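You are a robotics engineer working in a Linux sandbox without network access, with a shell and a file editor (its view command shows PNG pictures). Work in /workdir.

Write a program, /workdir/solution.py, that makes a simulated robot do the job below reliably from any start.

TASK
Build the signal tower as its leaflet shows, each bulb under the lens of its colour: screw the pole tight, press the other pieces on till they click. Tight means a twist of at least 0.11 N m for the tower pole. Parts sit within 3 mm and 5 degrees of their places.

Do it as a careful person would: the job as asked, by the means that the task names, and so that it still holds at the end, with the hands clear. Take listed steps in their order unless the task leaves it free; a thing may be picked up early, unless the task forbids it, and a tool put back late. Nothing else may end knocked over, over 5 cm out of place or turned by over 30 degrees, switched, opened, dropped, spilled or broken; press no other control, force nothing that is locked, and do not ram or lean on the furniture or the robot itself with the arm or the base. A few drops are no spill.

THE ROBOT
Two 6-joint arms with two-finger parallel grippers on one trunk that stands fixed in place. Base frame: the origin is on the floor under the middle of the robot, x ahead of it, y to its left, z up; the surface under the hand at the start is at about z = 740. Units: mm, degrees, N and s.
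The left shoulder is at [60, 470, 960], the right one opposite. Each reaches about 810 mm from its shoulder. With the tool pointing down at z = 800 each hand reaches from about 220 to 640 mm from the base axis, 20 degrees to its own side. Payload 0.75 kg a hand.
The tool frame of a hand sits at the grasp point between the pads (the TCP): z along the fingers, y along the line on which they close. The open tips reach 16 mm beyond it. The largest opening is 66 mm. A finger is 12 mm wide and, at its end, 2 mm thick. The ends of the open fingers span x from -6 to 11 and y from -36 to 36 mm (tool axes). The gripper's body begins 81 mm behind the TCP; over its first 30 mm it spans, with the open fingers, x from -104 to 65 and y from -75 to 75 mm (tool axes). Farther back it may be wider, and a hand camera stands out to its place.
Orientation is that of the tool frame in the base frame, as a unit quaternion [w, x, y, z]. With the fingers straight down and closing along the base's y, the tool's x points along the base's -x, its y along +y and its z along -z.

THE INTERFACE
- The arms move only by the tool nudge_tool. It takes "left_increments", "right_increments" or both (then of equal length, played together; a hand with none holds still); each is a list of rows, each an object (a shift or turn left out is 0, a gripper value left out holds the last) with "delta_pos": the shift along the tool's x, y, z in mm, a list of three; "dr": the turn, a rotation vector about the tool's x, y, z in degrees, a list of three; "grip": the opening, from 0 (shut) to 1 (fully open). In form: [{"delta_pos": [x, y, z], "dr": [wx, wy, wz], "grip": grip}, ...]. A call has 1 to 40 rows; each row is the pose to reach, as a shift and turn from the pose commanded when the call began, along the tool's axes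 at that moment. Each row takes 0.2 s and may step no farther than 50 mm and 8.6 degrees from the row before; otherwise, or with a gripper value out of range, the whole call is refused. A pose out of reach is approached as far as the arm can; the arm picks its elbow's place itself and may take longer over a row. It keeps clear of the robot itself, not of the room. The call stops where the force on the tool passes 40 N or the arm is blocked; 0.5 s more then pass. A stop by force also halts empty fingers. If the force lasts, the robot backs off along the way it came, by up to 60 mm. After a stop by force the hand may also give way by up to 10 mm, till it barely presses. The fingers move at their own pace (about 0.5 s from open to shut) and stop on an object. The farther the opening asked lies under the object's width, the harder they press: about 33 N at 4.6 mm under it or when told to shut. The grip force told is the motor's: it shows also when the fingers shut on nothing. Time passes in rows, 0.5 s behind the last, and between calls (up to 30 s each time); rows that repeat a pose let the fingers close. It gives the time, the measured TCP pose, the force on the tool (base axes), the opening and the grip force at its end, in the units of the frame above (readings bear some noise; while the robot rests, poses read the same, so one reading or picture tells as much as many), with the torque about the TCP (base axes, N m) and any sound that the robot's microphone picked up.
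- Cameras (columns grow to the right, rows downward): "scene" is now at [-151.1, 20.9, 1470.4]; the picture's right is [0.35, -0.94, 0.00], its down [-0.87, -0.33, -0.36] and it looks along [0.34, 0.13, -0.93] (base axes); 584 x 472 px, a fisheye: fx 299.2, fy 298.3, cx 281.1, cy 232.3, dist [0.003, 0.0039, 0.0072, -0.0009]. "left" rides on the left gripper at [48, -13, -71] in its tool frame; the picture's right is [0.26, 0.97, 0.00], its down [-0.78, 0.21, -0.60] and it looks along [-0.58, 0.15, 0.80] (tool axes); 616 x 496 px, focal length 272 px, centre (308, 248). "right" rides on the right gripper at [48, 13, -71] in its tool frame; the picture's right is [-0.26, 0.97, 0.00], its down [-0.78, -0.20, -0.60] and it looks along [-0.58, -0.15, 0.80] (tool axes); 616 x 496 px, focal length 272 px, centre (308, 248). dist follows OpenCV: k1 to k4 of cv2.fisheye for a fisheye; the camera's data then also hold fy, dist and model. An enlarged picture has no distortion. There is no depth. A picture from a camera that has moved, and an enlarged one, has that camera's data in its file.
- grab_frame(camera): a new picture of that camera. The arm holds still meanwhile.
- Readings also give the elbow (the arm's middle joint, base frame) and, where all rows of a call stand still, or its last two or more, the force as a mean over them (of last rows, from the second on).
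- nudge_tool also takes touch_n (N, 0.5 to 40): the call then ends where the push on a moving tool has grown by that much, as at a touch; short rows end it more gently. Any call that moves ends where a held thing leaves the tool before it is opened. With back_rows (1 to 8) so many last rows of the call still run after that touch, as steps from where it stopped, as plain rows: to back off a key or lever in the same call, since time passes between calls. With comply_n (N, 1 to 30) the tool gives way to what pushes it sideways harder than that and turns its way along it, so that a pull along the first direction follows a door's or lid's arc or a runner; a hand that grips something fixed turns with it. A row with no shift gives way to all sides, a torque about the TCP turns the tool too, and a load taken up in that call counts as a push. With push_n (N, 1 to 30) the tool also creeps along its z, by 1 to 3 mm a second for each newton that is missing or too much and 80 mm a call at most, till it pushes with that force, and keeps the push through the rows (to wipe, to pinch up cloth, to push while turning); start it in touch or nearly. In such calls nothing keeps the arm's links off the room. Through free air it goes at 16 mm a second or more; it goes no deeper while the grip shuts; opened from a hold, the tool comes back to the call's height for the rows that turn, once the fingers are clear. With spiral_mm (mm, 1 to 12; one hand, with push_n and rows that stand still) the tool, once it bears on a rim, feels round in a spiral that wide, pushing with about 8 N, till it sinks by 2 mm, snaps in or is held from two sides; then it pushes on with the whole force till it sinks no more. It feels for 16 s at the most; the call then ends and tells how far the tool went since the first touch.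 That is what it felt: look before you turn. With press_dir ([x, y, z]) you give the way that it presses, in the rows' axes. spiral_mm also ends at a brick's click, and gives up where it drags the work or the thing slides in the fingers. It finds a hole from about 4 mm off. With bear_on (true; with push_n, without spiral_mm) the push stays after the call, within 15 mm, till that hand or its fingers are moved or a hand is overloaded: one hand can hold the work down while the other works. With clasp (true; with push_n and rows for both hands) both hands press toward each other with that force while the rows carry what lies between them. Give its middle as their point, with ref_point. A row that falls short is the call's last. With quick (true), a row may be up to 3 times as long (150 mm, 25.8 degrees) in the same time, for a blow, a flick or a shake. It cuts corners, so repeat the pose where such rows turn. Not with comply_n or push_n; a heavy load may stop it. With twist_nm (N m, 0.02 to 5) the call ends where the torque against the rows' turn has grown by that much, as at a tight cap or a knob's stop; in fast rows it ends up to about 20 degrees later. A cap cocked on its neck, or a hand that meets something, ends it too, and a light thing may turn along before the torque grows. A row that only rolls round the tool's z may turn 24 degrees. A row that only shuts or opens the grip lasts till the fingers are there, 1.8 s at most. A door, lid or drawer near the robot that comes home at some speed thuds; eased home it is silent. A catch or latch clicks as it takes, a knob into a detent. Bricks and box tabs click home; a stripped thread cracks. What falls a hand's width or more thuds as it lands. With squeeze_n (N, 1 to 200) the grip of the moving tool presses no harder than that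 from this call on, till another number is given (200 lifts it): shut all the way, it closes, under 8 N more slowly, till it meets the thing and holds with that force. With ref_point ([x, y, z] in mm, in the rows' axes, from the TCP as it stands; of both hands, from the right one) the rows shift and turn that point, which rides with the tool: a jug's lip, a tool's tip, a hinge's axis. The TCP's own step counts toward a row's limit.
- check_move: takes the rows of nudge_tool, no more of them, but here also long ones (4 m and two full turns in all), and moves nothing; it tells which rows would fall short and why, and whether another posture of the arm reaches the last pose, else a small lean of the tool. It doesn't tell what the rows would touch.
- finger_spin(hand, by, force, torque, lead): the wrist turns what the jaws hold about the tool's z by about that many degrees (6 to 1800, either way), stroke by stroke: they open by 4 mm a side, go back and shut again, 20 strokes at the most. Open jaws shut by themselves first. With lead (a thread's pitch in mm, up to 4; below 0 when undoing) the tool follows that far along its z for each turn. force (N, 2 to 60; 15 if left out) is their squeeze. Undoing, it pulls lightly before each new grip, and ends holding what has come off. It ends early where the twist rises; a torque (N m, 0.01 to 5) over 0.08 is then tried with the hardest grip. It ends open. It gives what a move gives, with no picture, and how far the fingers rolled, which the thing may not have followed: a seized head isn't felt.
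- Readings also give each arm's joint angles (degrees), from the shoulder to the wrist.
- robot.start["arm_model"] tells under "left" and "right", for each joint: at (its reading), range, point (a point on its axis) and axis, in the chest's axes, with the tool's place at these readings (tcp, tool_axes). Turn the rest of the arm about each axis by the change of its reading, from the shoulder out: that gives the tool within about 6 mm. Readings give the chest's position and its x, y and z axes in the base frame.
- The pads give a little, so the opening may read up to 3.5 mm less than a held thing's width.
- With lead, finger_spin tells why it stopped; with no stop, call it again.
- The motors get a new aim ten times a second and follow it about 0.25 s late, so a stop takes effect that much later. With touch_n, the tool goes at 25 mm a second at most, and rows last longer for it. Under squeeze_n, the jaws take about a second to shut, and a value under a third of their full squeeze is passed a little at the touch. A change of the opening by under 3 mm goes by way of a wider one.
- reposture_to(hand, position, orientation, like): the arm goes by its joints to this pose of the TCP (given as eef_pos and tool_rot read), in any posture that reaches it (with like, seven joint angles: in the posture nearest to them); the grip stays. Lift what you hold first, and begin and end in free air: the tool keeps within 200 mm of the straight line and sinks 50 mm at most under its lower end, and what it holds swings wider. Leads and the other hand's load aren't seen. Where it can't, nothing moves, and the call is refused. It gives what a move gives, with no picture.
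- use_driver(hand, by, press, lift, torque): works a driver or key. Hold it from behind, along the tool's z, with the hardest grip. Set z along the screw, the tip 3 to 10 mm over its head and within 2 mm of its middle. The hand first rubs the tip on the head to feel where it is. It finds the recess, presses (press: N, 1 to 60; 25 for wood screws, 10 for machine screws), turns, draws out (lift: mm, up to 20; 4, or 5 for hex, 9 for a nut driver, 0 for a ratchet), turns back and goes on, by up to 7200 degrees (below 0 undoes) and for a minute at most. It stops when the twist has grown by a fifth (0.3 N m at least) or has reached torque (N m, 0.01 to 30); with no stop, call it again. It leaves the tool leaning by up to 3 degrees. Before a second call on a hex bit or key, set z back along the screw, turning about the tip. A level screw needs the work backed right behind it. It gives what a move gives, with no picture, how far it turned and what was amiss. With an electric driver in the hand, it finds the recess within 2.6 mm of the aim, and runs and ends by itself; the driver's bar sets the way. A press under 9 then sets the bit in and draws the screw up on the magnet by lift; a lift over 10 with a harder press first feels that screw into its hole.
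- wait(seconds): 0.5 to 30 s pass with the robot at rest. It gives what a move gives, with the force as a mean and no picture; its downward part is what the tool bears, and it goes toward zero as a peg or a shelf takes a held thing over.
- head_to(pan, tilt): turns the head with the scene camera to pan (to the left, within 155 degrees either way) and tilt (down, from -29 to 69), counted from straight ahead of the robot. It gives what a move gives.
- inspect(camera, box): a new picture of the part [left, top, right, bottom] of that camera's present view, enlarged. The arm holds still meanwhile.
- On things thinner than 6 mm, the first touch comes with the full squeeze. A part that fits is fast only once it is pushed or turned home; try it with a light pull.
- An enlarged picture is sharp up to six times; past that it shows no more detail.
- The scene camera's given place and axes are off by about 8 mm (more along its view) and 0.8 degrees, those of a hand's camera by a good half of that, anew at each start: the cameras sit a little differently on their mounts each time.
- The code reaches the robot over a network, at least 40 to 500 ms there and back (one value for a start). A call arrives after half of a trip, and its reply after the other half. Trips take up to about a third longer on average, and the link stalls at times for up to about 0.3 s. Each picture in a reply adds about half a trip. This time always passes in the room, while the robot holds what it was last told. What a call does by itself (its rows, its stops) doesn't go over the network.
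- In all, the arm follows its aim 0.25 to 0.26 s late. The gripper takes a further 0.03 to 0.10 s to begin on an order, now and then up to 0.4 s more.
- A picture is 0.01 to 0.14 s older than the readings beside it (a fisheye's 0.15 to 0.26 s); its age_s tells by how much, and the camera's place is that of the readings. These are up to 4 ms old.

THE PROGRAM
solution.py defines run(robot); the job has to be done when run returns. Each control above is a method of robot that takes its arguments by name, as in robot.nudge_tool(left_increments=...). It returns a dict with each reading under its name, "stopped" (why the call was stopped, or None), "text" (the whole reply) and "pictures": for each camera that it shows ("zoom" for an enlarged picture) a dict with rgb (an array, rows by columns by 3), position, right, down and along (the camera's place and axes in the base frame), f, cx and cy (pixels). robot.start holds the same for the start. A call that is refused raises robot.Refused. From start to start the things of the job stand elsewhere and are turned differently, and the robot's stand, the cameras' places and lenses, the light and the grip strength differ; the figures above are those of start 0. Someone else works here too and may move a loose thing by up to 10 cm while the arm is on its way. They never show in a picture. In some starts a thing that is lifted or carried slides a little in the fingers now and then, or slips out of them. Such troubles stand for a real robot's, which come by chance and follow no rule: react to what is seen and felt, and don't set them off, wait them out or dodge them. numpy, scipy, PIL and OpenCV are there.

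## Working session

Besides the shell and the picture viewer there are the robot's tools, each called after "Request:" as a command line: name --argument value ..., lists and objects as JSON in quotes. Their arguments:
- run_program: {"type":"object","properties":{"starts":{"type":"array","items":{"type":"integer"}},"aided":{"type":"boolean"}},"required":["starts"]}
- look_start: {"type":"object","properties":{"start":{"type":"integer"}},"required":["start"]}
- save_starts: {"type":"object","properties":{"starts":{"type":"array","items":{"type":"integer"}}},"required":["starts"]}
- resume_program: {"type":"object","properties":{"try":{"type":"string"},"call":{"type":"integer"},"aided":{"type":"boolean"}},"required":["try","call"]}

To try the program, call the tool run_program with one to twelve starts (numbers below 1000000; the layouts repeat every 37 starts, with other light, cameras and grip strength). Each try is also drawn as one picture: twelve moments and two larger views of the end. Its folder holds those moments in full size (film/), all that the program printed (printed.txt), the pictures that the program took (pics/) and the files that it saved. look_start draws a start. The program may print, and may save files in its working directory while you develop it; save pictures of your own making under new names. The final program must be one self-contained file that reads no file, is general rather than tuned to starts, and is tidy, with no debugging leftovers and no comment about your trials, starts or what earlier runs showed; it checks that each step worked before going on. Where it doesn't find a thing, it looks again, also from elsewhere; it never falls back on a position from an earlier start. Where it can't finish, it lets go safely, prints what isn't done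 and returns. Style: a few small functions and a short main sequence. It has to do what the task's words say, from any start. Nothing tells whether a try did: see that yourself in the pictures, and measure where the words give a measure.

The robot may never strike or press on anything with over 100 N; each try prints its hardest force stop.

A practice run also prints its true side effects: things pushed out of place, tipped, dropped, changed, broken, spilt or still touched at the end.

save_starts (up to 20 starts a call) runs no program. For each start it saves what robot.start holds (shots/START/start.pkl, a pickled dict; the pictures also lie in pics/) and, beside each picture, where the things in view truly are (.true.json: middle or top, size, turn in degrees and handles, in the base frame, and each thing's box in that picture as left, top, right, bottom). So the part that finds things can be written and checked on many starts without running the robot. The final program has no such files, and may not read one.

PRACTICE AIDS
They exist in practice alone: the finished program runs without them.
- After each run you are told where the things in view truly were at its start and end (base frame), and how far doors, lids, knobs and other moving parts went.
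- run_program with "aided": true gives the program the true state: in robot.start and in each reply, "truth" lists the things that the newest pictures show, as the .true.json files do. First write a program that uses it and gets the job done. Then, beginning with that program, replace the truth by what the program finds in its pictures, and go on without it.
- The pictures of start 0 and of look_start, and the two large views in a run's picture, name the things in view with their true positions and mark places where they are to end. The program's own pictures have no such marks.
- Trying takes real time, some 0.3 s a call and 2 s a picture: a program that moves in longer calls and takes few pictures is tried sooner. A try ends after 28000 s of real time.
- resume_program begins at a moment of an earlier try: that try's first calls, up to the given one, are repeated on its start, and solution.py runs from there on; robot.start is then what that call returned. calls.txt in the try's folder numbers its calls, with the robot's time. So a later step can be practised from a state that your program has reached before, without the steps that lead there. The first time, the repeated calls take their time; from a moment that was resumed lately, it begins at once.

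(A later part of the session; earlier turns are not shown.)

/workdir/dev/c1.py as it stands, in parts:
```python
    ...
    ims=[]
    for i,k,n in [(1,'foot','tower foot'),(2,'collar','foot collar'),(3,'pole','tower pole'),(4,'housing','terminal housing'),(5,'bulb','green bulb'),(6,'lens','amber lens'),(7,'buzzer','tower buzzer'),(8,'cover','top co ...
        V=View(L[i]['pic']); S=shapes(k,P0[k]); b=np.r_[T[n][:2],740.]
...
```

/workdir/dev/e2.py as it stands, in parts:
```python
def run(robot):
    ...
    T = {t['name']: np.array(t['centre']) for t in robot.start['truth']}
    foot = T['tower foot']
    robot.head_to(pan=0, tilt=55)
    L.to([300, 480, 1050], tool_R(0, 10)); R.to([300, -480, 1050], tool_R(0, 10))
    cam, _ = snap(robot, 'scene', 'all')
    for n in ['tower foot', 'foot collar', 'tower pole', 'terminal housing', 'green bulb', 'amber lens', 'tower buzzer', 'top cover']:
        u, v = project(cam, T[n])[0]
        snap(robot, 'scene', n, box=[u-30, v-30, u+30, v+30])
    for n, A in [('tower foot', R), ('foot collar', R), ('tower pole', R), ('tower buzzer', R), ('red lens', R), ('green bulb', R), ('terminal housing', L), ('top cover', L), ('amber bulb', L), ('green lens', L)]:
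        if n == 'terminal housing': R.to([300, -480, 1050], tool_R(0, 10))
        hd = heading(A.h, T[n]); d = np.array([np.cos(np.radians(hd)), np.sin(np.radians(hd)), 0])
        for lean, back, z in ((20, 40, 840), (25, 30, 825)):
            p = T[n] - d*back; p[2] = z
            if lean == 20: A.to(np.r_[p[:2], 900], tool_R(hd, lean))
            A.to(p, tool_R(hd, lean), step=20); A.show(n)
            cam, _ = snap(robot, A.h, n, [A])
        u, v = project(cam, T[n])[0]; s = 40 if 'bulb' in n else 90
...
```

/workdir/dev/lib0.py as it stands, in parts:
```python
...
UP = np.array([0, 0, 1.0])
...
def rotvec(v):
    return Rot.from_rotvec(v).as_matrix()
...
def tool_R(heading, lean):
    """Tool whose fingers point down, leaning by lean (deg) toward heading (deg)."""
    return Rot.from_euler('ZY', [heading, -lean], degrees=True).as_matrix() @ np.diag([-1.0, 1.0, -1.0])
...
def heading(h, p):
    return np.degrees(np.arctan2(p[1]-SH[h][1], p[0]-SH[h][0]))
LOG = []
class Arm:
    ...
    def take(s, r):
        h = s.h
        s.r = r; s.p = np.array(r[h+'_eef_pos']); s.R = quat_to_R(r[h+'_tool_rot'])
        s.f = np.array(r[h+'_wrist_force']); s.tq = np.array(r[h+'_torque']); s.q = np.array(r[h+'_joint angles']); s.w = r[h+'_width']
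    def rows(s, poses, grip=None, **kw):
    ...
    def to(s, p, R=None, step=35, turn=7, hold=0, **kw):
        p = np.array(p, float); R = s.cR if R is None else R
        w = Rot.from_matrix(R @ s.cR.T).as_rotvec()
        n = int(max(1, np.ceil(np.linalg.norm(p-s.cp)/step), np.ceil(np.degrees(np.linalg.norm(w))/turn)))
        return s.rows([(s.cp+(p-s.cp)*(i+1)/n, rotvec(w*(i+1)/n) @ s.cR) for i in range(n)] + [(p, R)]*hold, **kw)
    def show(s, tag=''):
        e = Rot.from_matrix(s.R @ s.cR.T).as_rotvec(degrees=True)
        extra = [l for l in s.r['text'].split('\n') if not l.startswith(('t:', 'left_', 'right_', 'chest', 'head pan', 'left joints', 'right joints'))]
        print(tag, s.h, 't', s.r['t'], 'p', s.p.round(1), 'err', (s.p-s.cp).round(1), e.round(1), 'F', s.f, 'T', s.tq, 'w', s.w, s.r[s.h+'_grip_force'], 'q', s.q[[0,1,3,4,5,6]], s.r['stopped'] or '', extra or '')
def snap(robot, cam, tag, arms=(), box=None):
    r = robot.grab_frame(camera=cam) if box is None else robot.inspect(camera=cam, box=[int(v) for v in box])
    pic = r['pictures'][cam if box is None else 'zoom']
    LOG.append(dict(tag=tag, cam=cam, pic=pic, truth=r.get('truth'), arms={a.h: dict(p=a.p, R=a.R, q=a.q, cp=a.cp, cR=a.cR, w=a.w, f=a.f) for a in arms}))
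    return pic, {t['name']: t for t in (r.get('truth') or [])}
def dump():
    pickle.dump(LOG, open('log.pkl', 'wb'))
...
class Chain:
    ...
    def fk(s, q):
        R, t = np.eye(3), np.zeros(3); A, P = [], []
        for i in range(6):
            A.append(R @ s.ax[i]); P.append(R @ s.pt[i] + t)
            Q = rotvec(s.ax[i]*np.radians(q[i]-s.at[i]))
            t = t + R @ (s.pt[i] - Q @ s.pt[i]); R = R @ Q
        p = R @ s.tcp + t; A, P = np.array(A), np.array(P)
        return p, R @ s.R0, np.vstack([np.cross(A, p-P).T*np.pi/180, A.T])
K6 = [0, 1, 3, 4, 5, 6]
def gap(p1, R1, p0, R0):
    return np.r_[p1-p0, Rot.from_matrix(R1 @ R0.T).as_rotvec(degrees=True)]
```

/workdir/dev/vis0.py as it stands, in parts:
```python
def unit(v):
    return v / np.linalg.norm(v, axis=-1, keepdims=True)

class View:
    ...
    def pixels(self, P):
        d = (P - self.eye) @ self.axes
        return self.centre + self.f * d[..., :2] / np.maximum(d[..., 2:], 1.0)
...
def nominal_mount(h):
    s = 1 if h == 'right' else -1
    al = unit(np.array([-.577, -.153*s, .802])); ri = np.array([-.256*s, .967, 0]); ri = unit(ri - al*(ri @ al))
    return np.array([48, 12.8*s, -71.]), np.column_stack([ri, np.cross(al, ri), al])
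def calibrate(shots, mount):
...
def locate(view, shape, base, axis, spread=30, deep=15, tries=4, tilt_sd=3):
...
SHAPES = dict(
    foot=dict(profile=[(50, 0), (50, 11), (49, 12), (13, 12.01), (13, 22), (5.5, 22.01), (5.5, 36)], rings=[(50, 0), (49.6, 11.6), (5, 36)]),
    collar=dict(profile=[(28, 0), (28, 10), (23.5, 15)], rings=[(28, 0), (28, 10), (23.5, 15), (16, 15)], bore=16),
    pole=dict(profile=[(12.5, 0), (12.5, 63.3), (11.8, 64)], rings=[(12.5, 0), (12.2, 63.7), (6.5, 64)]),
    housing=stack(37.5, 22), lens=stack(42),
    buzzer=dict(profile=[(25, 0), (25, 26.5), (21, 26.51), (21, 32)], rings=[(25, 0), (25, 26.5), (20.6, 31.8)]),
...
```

View /workdir/pics/a.png

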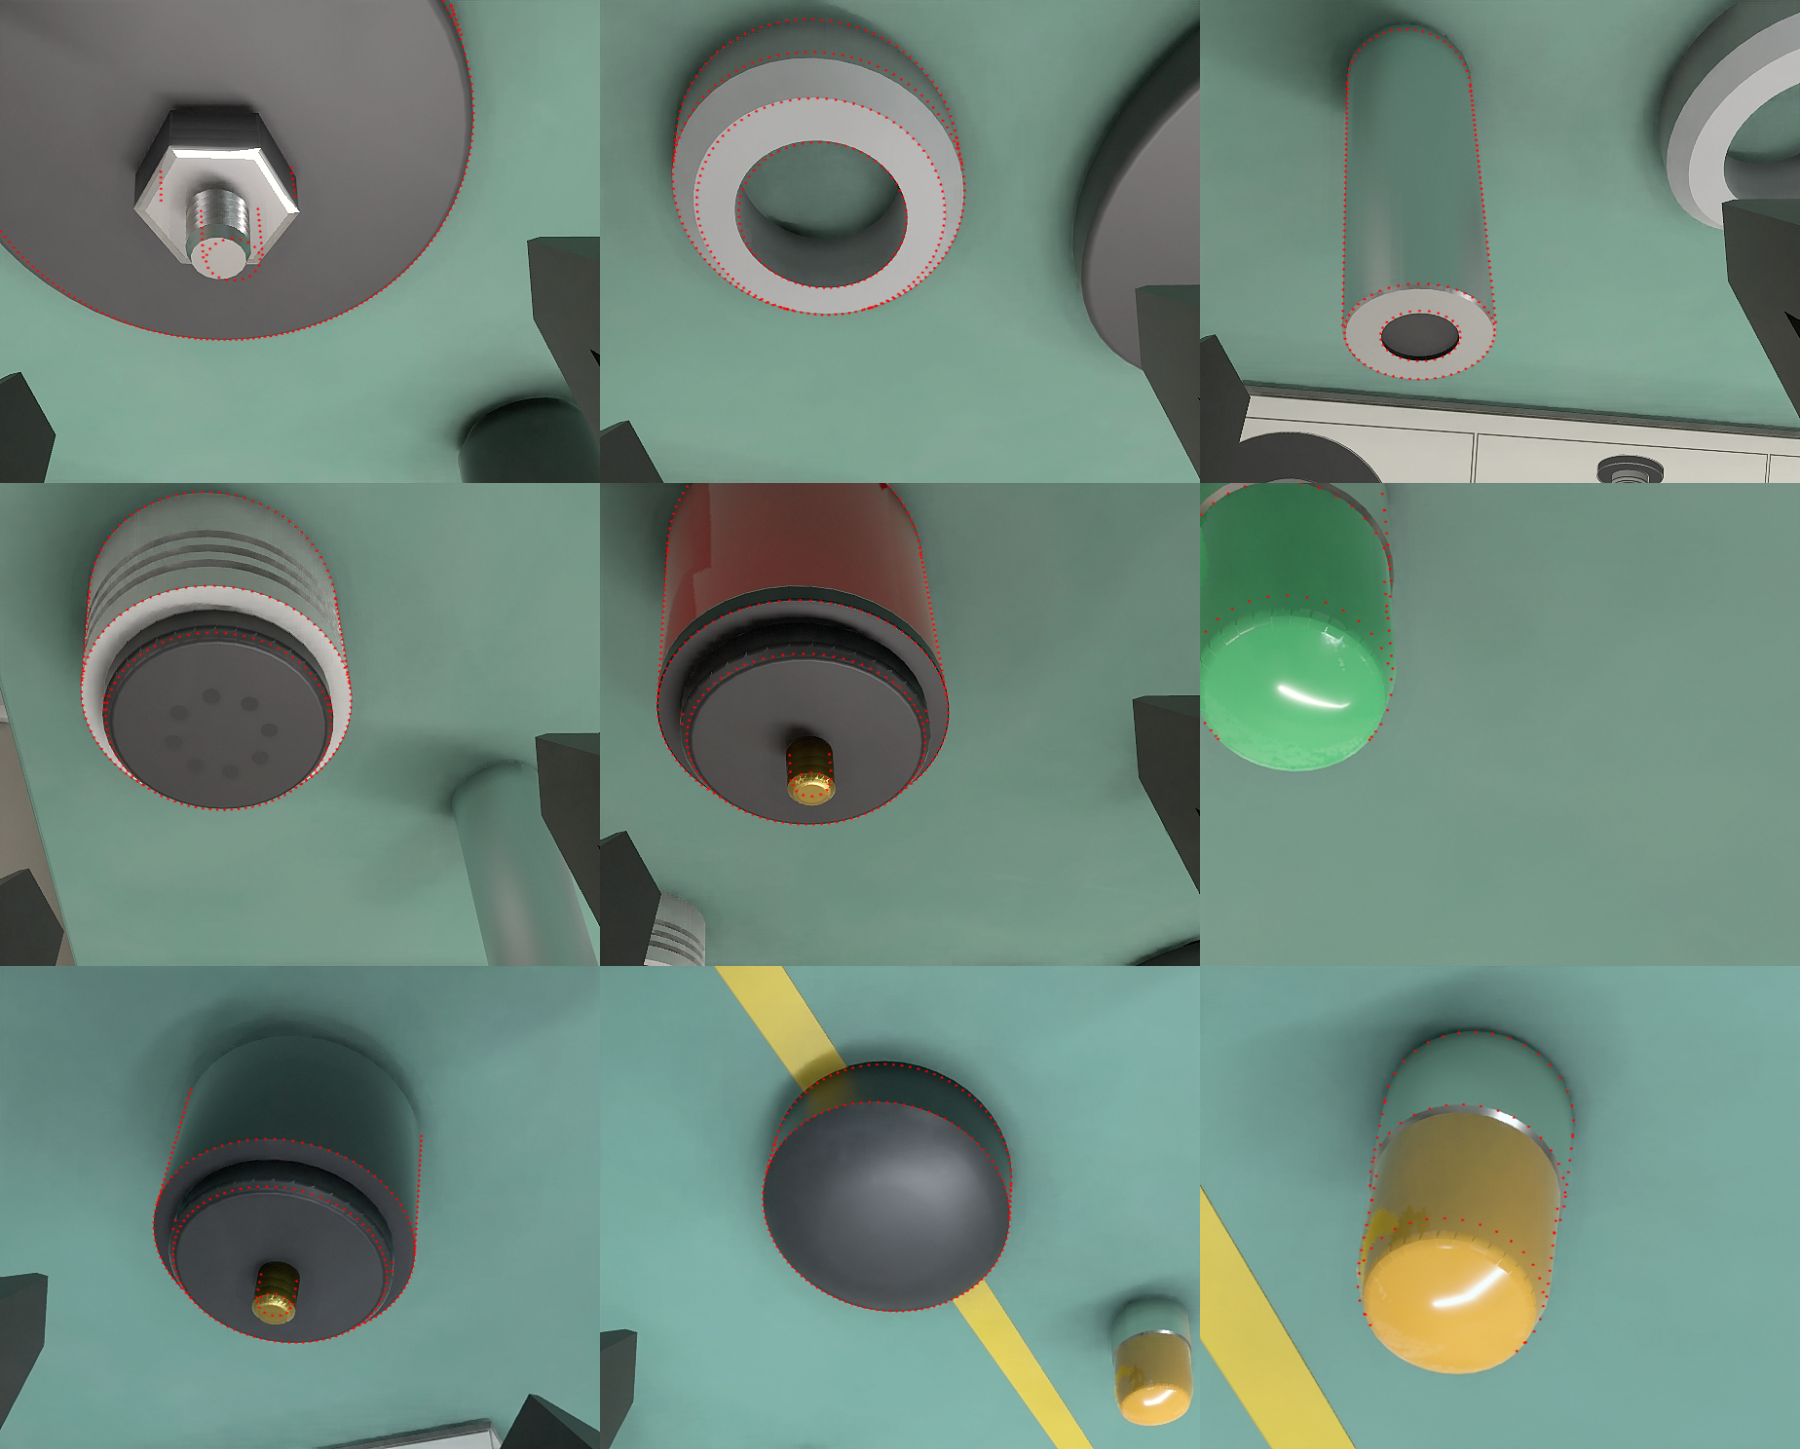

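```bash
cd /workdir; cat > dev/act0.py <<'EOF'
PAD = np.array([4.5, 0, 8.0])
HG = dict(lens=27, housing=24, buzzer=17, bulb=19, pole=45, collar=12, cover=12)
def align(a, b):
    c = np.cross(a, b); s = np.linalg.norm(c)
    return rotvec(c / max(s, 1e-9) * np.arctan2(s, a @ b))
class Hand(Arm):
    def __init__(s, robot, h):
        super().__init__(robot, h); s.chain = Chain(robot, h)
        s.mount, q = calibrate([(robot.start['pictures'][h], s.w)], nominal_mount(h)); s.E = np.eye(3)
        print(h, 'mount', q)
    def look(s, tag, box=None):
        pic, truth = snap(s.robot, s.h, tag, [s], box); LOG[-1]['mount'] = s.mount; s.truth = truth
        return View(pic, s.mount, s.w)
    def settle(s, p, R, tol=1.0, n=6):
        s.to(p + (s.cp - s.p) * 0, R)
        for _ in range(n):
            if np.linalg.norm(p - s.p) < tol: break
            J = s.chain.fk(s.q[K6])[2]
            need = np.linalg.solve(J, gap(p, R, s.p, s.R)); e = np.linalg.solve(J, gap(s.cp, s.cR, s.p, s.R))
            dq = need.copy()
            if need[1] > 0.08: dq[1] += max(0, 0.4 - e[1])
            elif need[1] < -0.08: dq[1] += min(0, -1.0 - e[1])
            d = J @ dq; s.rows([(s.cp + d[:3], rotvec(np.radians(d[3:])) @ s.cR)])
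    def repost(s, p, R):
        q = Rot.from_matrix(R).as_quat()
        r = s.robot.reposture_to(hand=s.h, position=[float(v) for v in p], orientation=[float(v) for v in q[[3, 0, 1, 2]]])
        s.take(r); s.cp, s.cR = np.array(p, float), R
def pick(A, name, xy, lean, squeeze=None):
    kind = name.split()[-1]; S = SHAPES[kind]; base = np.r_[xy[:2], 740.]
    hd = heading(A.h, base); Rg = tool_R(hd, lean)
    grasp = base + UP * HG[kind] - Rg @ PAD
    A.to(np.r_[grasp[:2], max(A.cp[2], 900)], Rg, grip=1); A.to(grasp + UP * 70, Rg)
    b, a = A.R.T @ (base - A.p), A.R.T @ UP
    for k, lift in enumerate((30, 6, 0)):
        V = A.look(f'{name} pick{k}')
        b, a, sc, sd = locate(V, S, b, a, *((30, 15) if k == 0 else (6, 6)))
        E = align(A.R @ a, UP); Rt = E @ A.R
        bw = A.p + Rt @ b
        A.settle(bw + UP * (HG[kind] + lift) - Rg @ PAD, E.T @ Rg, tol=1.5 if lift else 1.0, n=5 if k else 0)
        b, a = (E @ A.R).T @ (bw - A.p), (E @ A.R).T @ UP
        print(name, k, 'score', round(sc, 2), 'E', Rot.from_matrix(E).as_rotvec(degrees=True).round(1), 'base', bw.round(1), 'pad off', (b + a * HG[kind] - PAD).round(1))
    A.to(A.cp, grip=0, hold=3, **({'squeeze_n': squeeze} if squeeze else {})); A.show('shut')
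    A.to(A.cp + UP * 100)
    V = A.look(f'{name} held'); b2, a2, sc, sd = locate(V, S, b, a, 5, 5)
    print('held', sc.round(2), (b2 - b).round(1), np.degrees(np.cross(a, a2)).round(1), A.truth.get(name))
    A.held = (b2, a2); return grasp, Rg
EOF
cat > dev/e5.py <<'EOF'
def run(robot):
    L, R = Hand(robot, 'left'), Hand(robot, 'right')
    T = {t['name']: np.array(t['centre']) for t in robot.start['truth']}
    robot.head_to(pan=0, tilt=55)
    L.to([300, 400, 1050], tool_R(-20, 20)); R.to([300, -400, 1050], tool_R(20, 20))
    for name in ['red lens', 'green bulb', 'foot collar', 'tower pole', 'tower buzzer', 'terminal housing', 'top cover']:
        A, B = (R, L) if T[name][1] < 0 else (L, R); s = 1 if A is R else -1
        grasp, Rg = pick(A, name, T[name], 25)
        back = A.cp.copy(), A.cR.copy()
        p = np.array([380, -40 * s, 1000.]); hd = heading(A.h, p)
        A.to(np.r_[A.cp[:2], 1000]); A.to(p, tool_R(hd, 25))
        for lean, ohd, olean in ((25, -45, 54), (95, -100, 56)):
            A.to(p, tool_R(hd, lean))
            c = A.p + A.R @ (A.held[0] + A.held[1] * (SHAPES[name.split()[-1]]['profile'][-1][1] / 2 if lean == 25 else 0))
            Ro = tool_R(ohd * s, olean); d = Ro @ B.mount[1] @ unit(np.array([0, -0.25, 1]))
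            B.repost(c - d * 175 - Ro @ B.mount[0], Ro)
            V = B.look(name + ' show'); u, v = V.pixels(B.R.T @ (c - B.p)); k = 50 if 'bulb' in name else 80
            B.look(name + ' show zoom', [u - k, v - k, u + k, v + k])
        B.repost(np.array([300, 400 * s, 1050]), tool_R(-20 * s, 20))
        A.to(p, tool_R(hd, 25)); A.to(np.r_[back[0][:2], 1000], back[1]); A.to(back[0] - UP * 75)
        A.to(A.cp - UP * 45, touch_n=6); A.show('down'); A.to(A.cp, grip=1, hold=2); A.to(A.cp + UP * 100)
        A.to([300, -400 * s, 1050], tool_R(20 * s, 20))
        dump()
EOF
cat dev/lib0.py dev/vis0.py dev/act0.py dev/e5.py > solution.py
```

```text
(no output)
```

Request:
run_program --starts '[0]' --aided true

```text
start 0: the program crashed; ended at 39 s after 35 calls; force stops 1, the hardest at 49 N; side effects: none; picture: runs/009_start0/film.png
truly, at the start (base frame, mm): foot collar middle [464.0, -174.0, 747.0], turned -175.0 degrees; tower pole middle [478.0, -255.0, 772.0], turned 47.0 degrees; terminal housing middle [476.0, 74.0, 765.0], turned -47.0 degrees; green bulb middle [308.0, -198.0, 754.0], turned -117.0 degrees; green lens middle [299.0, 83.0, 767.0], turned -170.0 degrees; amber bulb middle [359.0, 260.0, 754.0], turned -138.0 degrees; amber lens middle [279.0, -32.0, 767.0], turned 15.0 degrees; red bulb middle [381.0, 139.0, 754.0], turned -112.0 degrees; red lens middle [289.0, -313.0, 767.0], turned 15.0 degrees; tower buzzer middle [433.0, -333.0, 756.0], turned 148.0 degrees; top cover middle [296.0, 224.0, 748.0], turned -97.0 degrees; tower foot middle [430.0, -75.0, 758.0], turned -90.0 degrees; clamp plate middle [680.0, 355.0, 744.0], turned 0.0 degrees; signal tower leaflet middle [690.0, -135.0, 873.0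], turned -91.0 degrees
truly, at the end (base frame, mm): terminal housing middle [476.0, 74.0, 765.0], turned -47.0 degrees; green lens middle [304.0, 86.0, 767.0], turned -168.0 degrees; amber bulb middle [359.0, 260.0, 754.0], turned -138.0 degrees; amber lens middle [279.0, -32.0, 767.0], turned 15.0 degrees; red lens middle [310.0, -79.0, 765.0], turned 19.0 degrees; tower buzzer middle [433.0, -333.0, 756.0], turned 148.0 degrees; top cover middle [296.0, 224.0, 748.0], turned -97.0 degrees; tower foot middle [432.0, -74.0, 758.0], turned -91.0 degrees; signal tower leaflet middle [690.0, -135.0, 873.0], turned -91.0 degrees
left mount 0.9838709677419355
right mount 0.9758064516129032
red lens 0 score 0.63 E [-0.7 -0.1  0. ] base [ 286.9 -323.5  737.7] pad off [23.9 -4.6 37.2]
red lens 1 score 0.67 E [-0.8  0.5  0. ] base [ 288.7 -323.   739.1] pad off [17.6 -3.7 32.8]
red lens 2 score 0.63 E [-1.3  0.9  0. ] base [ 289.3 -322.2  739.7] pad off [14.9 -2.7 31.8]
shut right t 25.4 p [ 289.3 -318.5  810.5] err [ -3.9  20.3 215.8] [-4.5  3.8 -0.8] F [-2.7 -1.9  1.3] T [-0.01 -0.23 -0.14] w 6.1 33.0 q [ 33.   -0.5 154.4  45.6   0.8 -46.6]  
held 0.63 [-0.   2.7 -0.7] [ 0.4  0.1 -0.2] {'name': 'red lens', 'centre': [287.0, -311.0, 768.0], 'size': [50.0, 50.0, 55.0], 'yaw': 14.0, 'tilt': 1, 'foot_top_z': [740.0, 796.0]}
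Traceback (most recent call last):
  File "solution.py", line 332, in run
    B.repost(np.array([300, 400 * s, 1050]), tool_R(-20 * s, 20))
    ~~~~~~~~^^^^^^^^^^^^^^^^^^^^^^^^^^^^^^^^^^^^^^^^^^^^^^^^^^^^^
  File "solution.py", line 293, in repost
    r = s.robot.reposture_to(hand=s.h, position=[float(v) for v in p], orientation=[float(v) for v in q[[3, 0, 1, 2]]])
Refused: it found no way there; nothing moved
```

```bash
cd /workdir; ls; ls dev runs; wc -l dev/*.py; cat dev/lib0.py
```

```text
dev
pics
runs
shots
solution.py
start0
dev:
act0.py
base.py
c1.py
c2.py
c3.py
e1.py
e2.py
e3.py
e4.py
e5.py
lib0.py
mont.py
vis0.py

runs:
003_start0
004_start0
005_start0
006_start0
007_start0
007_start13
007_start19
007_start2
007_start4
007_start8
008_start0
008_start9
009_start0
   46 dev/act0.py
   15 dev/base.py
   48 dev/c1.py
   69 dev/c2.py
   21 dev/c3.py
   23 dev/e1.py
   36 dev/e2.py
   10 dev/e3.py
   34 dev/e4.py
   23 dev/e5.py
   76 dev/lib0.py
   17 dev/mont.py
  191 dev/vis0.py
  609 total
import numpy as np, cv2, pickle, json, time
from scipy.spatial.transform import Rotation as Rot
UP = np.array([0, 0, 1.0])
def quat_to_R(q):
    return Rot.from_quat([q[1], q[2], q[3], q[0]]).as_matrix()
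def rotvec(v):
    return Rot.from_rotvec(v).as_matrix()
def project(cam, P):
    d = np.atleast_2d(P) - cam['position']
    x, y, z = d @ cam['right'], d @ cam['down'], d @ cam['along']
    if cam.get('model') == 'fisheye':
        r = np.hypot(x, y); th = np.arctan2(r, z); k = cam['dist']
        td = th * (1 + k[0]*th**2 + k[1]*th**4 + k[2]*th**6 + k[3]*th**8)
        s = td / np.maximum(r, 1e-9)
        return np.stack([cam['cx'] + cam['f']*x*s, cam['cy'] + cam['fy']*y*s], -1)
    return np.stack([cam['cx'] + cam['f']*x/z, cam['cy'] + cam['f']*y/z], -1)
def tool_R(heading, lean):
    """Tool whose fingers point down, leaning by lean (deg) toward heading (deg)."""
    return Rot.from_euler('ZY', [heading, -lean], degrees=True).as_matrix() @ np.diag([-1.0, 1.0, -1.0])
SH = {'left': np.array([60, 470, 960.]), 'right': np.array([60, -470, 960.])}
def heading(h, p):
    return np.degrees(np.arctan2(p[1]-SH[h][1], p[0]-SH[h][0]))
LOG = []
class Arm:
    def __init__(s, robot, h):
        s.robot, s.h = robot, h
        s.take(robot.start); s.cp, s.cR = s.p.copy(), s.R.copy()
    def take(s, r):
        h = s.h
        s.r = r; s.p = np.array(r[h+'_eef_pos']); s.R = quat_to_R(r[h+'_tool_rot'])
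        s.f = np.array(r[h+'_wrist_force']); s.tq = np.array(r[h+'_torque']); s.q = np.array(r[h+'_joint angles']); s.w = r[h+'_width']
    def rows(s, poses, grip=None, **kw):
        rows = []
        for p, R in poses:
            row = {'delta_pos': [float(v) for v in s.cR.T @ (p - s.cp)], 'dr': [float(v) for v in Rot.from_matrix(s.cR.T @ R).as_rotvec(degrees=True)]}
            if grip is not None: row['grip'] = grip
            rows.append(row)
        r = s.robot.nudge_tool(**{s.h+'_increments': rows}, **kw)
        s.take(r); s.cp, s.cR = np.array(poses[-1][0], float), poses[-1][1]
        if r['stopped'] or 'push_n' in kw:
            s.cp, s.cR = s.p.copy(), s.R.copy()
        return r
    def to(s, p, R=None, step=35, turn=7, hold=0, **kw):
        p = np.array(p, float); R = s.cR if R is None else R
        w = Rot.from_matrix(R @ s.cR.T).as_rotvec()
        n = int(max(1, np.ceil(np.linalg.norm(p-s.cp)/step), np.ceil(np.degrees(np.linalg.norm(w))/turn)))
        return s.rows([(s.cp+(p-s.cp)*(i+1)/n, rotvec(w*(i+1)/n) @ s.cR) for i in range(n)] + [(p, R)]*hold, **kw)
    def show(s, tag=''):
        e = Rot.from_matrix(s.R @ s.cR.T).as_rotvec(degrees=True)
        extra = [l for l in s.r['text'].split('\n') if not l.startswith(('t:', 'left_', 'right_', 'chest', 'head pan', 'left joints', 'right joints'))]
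        print(tag, s.h, 't', s.r['t'], 'p', s.p.round(1), 'err', (s.p-s.cp).round(1), e.round(1), 'F', s.f, 'T', s.tq, 'w', s.w, s.r[s.h+'_grip_force'], 'q', s.q[[0,1,3,4,5,6]], s.r['stopped'] or '', extra or '')
def snap(robot, cam, tag, arms=(), box=None):
    r = robot.grab_frame(camera=cam) if box is None else robot.inspect(camera=cam, box=[int(v) for v in box])
    pic = r['pictures'][cam if box is None else 'zoom']
    LOG.append(dict(tag=tag, cam=cam, pic=pic, truth=r.get('truth'), arms={a.h: dict(p=a.p, R=a.R, q=a.q, cp=a.cp, cR=a.cR, w=a.w, f=a.f) for a in arms}))
    return pic, {t['name']: t for t in (r.get('truth') or [])}
def dump():
    pickle.dump(LOG, open('log.pkl', 'wb'))
np.set_printoptions(suppress=True, linewidth=250)
class Chain:
    def __init__(s, robot, h):
        m = robot.start['arm_model'][h]; k = [0, 1, 3, 4, 5, 6]
        s.at = np.array(m['at'])[k]; s.pt = np.array(m['point'])[k] + robot.start['chest position']
        s.ax = np.array(m['axis'])[k]; s.ax /= np.linalg.norm(s.ax, axis=1)[:, None]
        s.tcp = np.array(m['tcp']) + robot.start['chest position']; s.R0 = Rot.from_matrix(np.array(m['tool_axes']).T).as_matrix()
    def fk(s, q):
        R, t = np.eye(3), np.zeros(3); A, P = [], []
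        for i in range(6):
            A.append(R @ s.ax[i]); P.append(R @ s.pt[i] + t)
            Q = rotvec(s.ax[i]*np.radians(q[i]-s.at[i]))
            t = t + R @ (s.pt[i] - Q @ s.pt[i]); R = R @ Q
        p = R @ s.tcp + t; A, P = np.array(A), np.array(P)
        return p, R @ s.R0, np.vstack([np.cross(A, p-P).T*np.pi/180, A.T])
K6 = [0, 1, 3, 4, 5, 6]
def gap(p1, R1, p0, R0):
    return np.r_[p1-p0, Rot.from_matrix(R1 @ R0.T).as_rotvec(degrees=True)]
```

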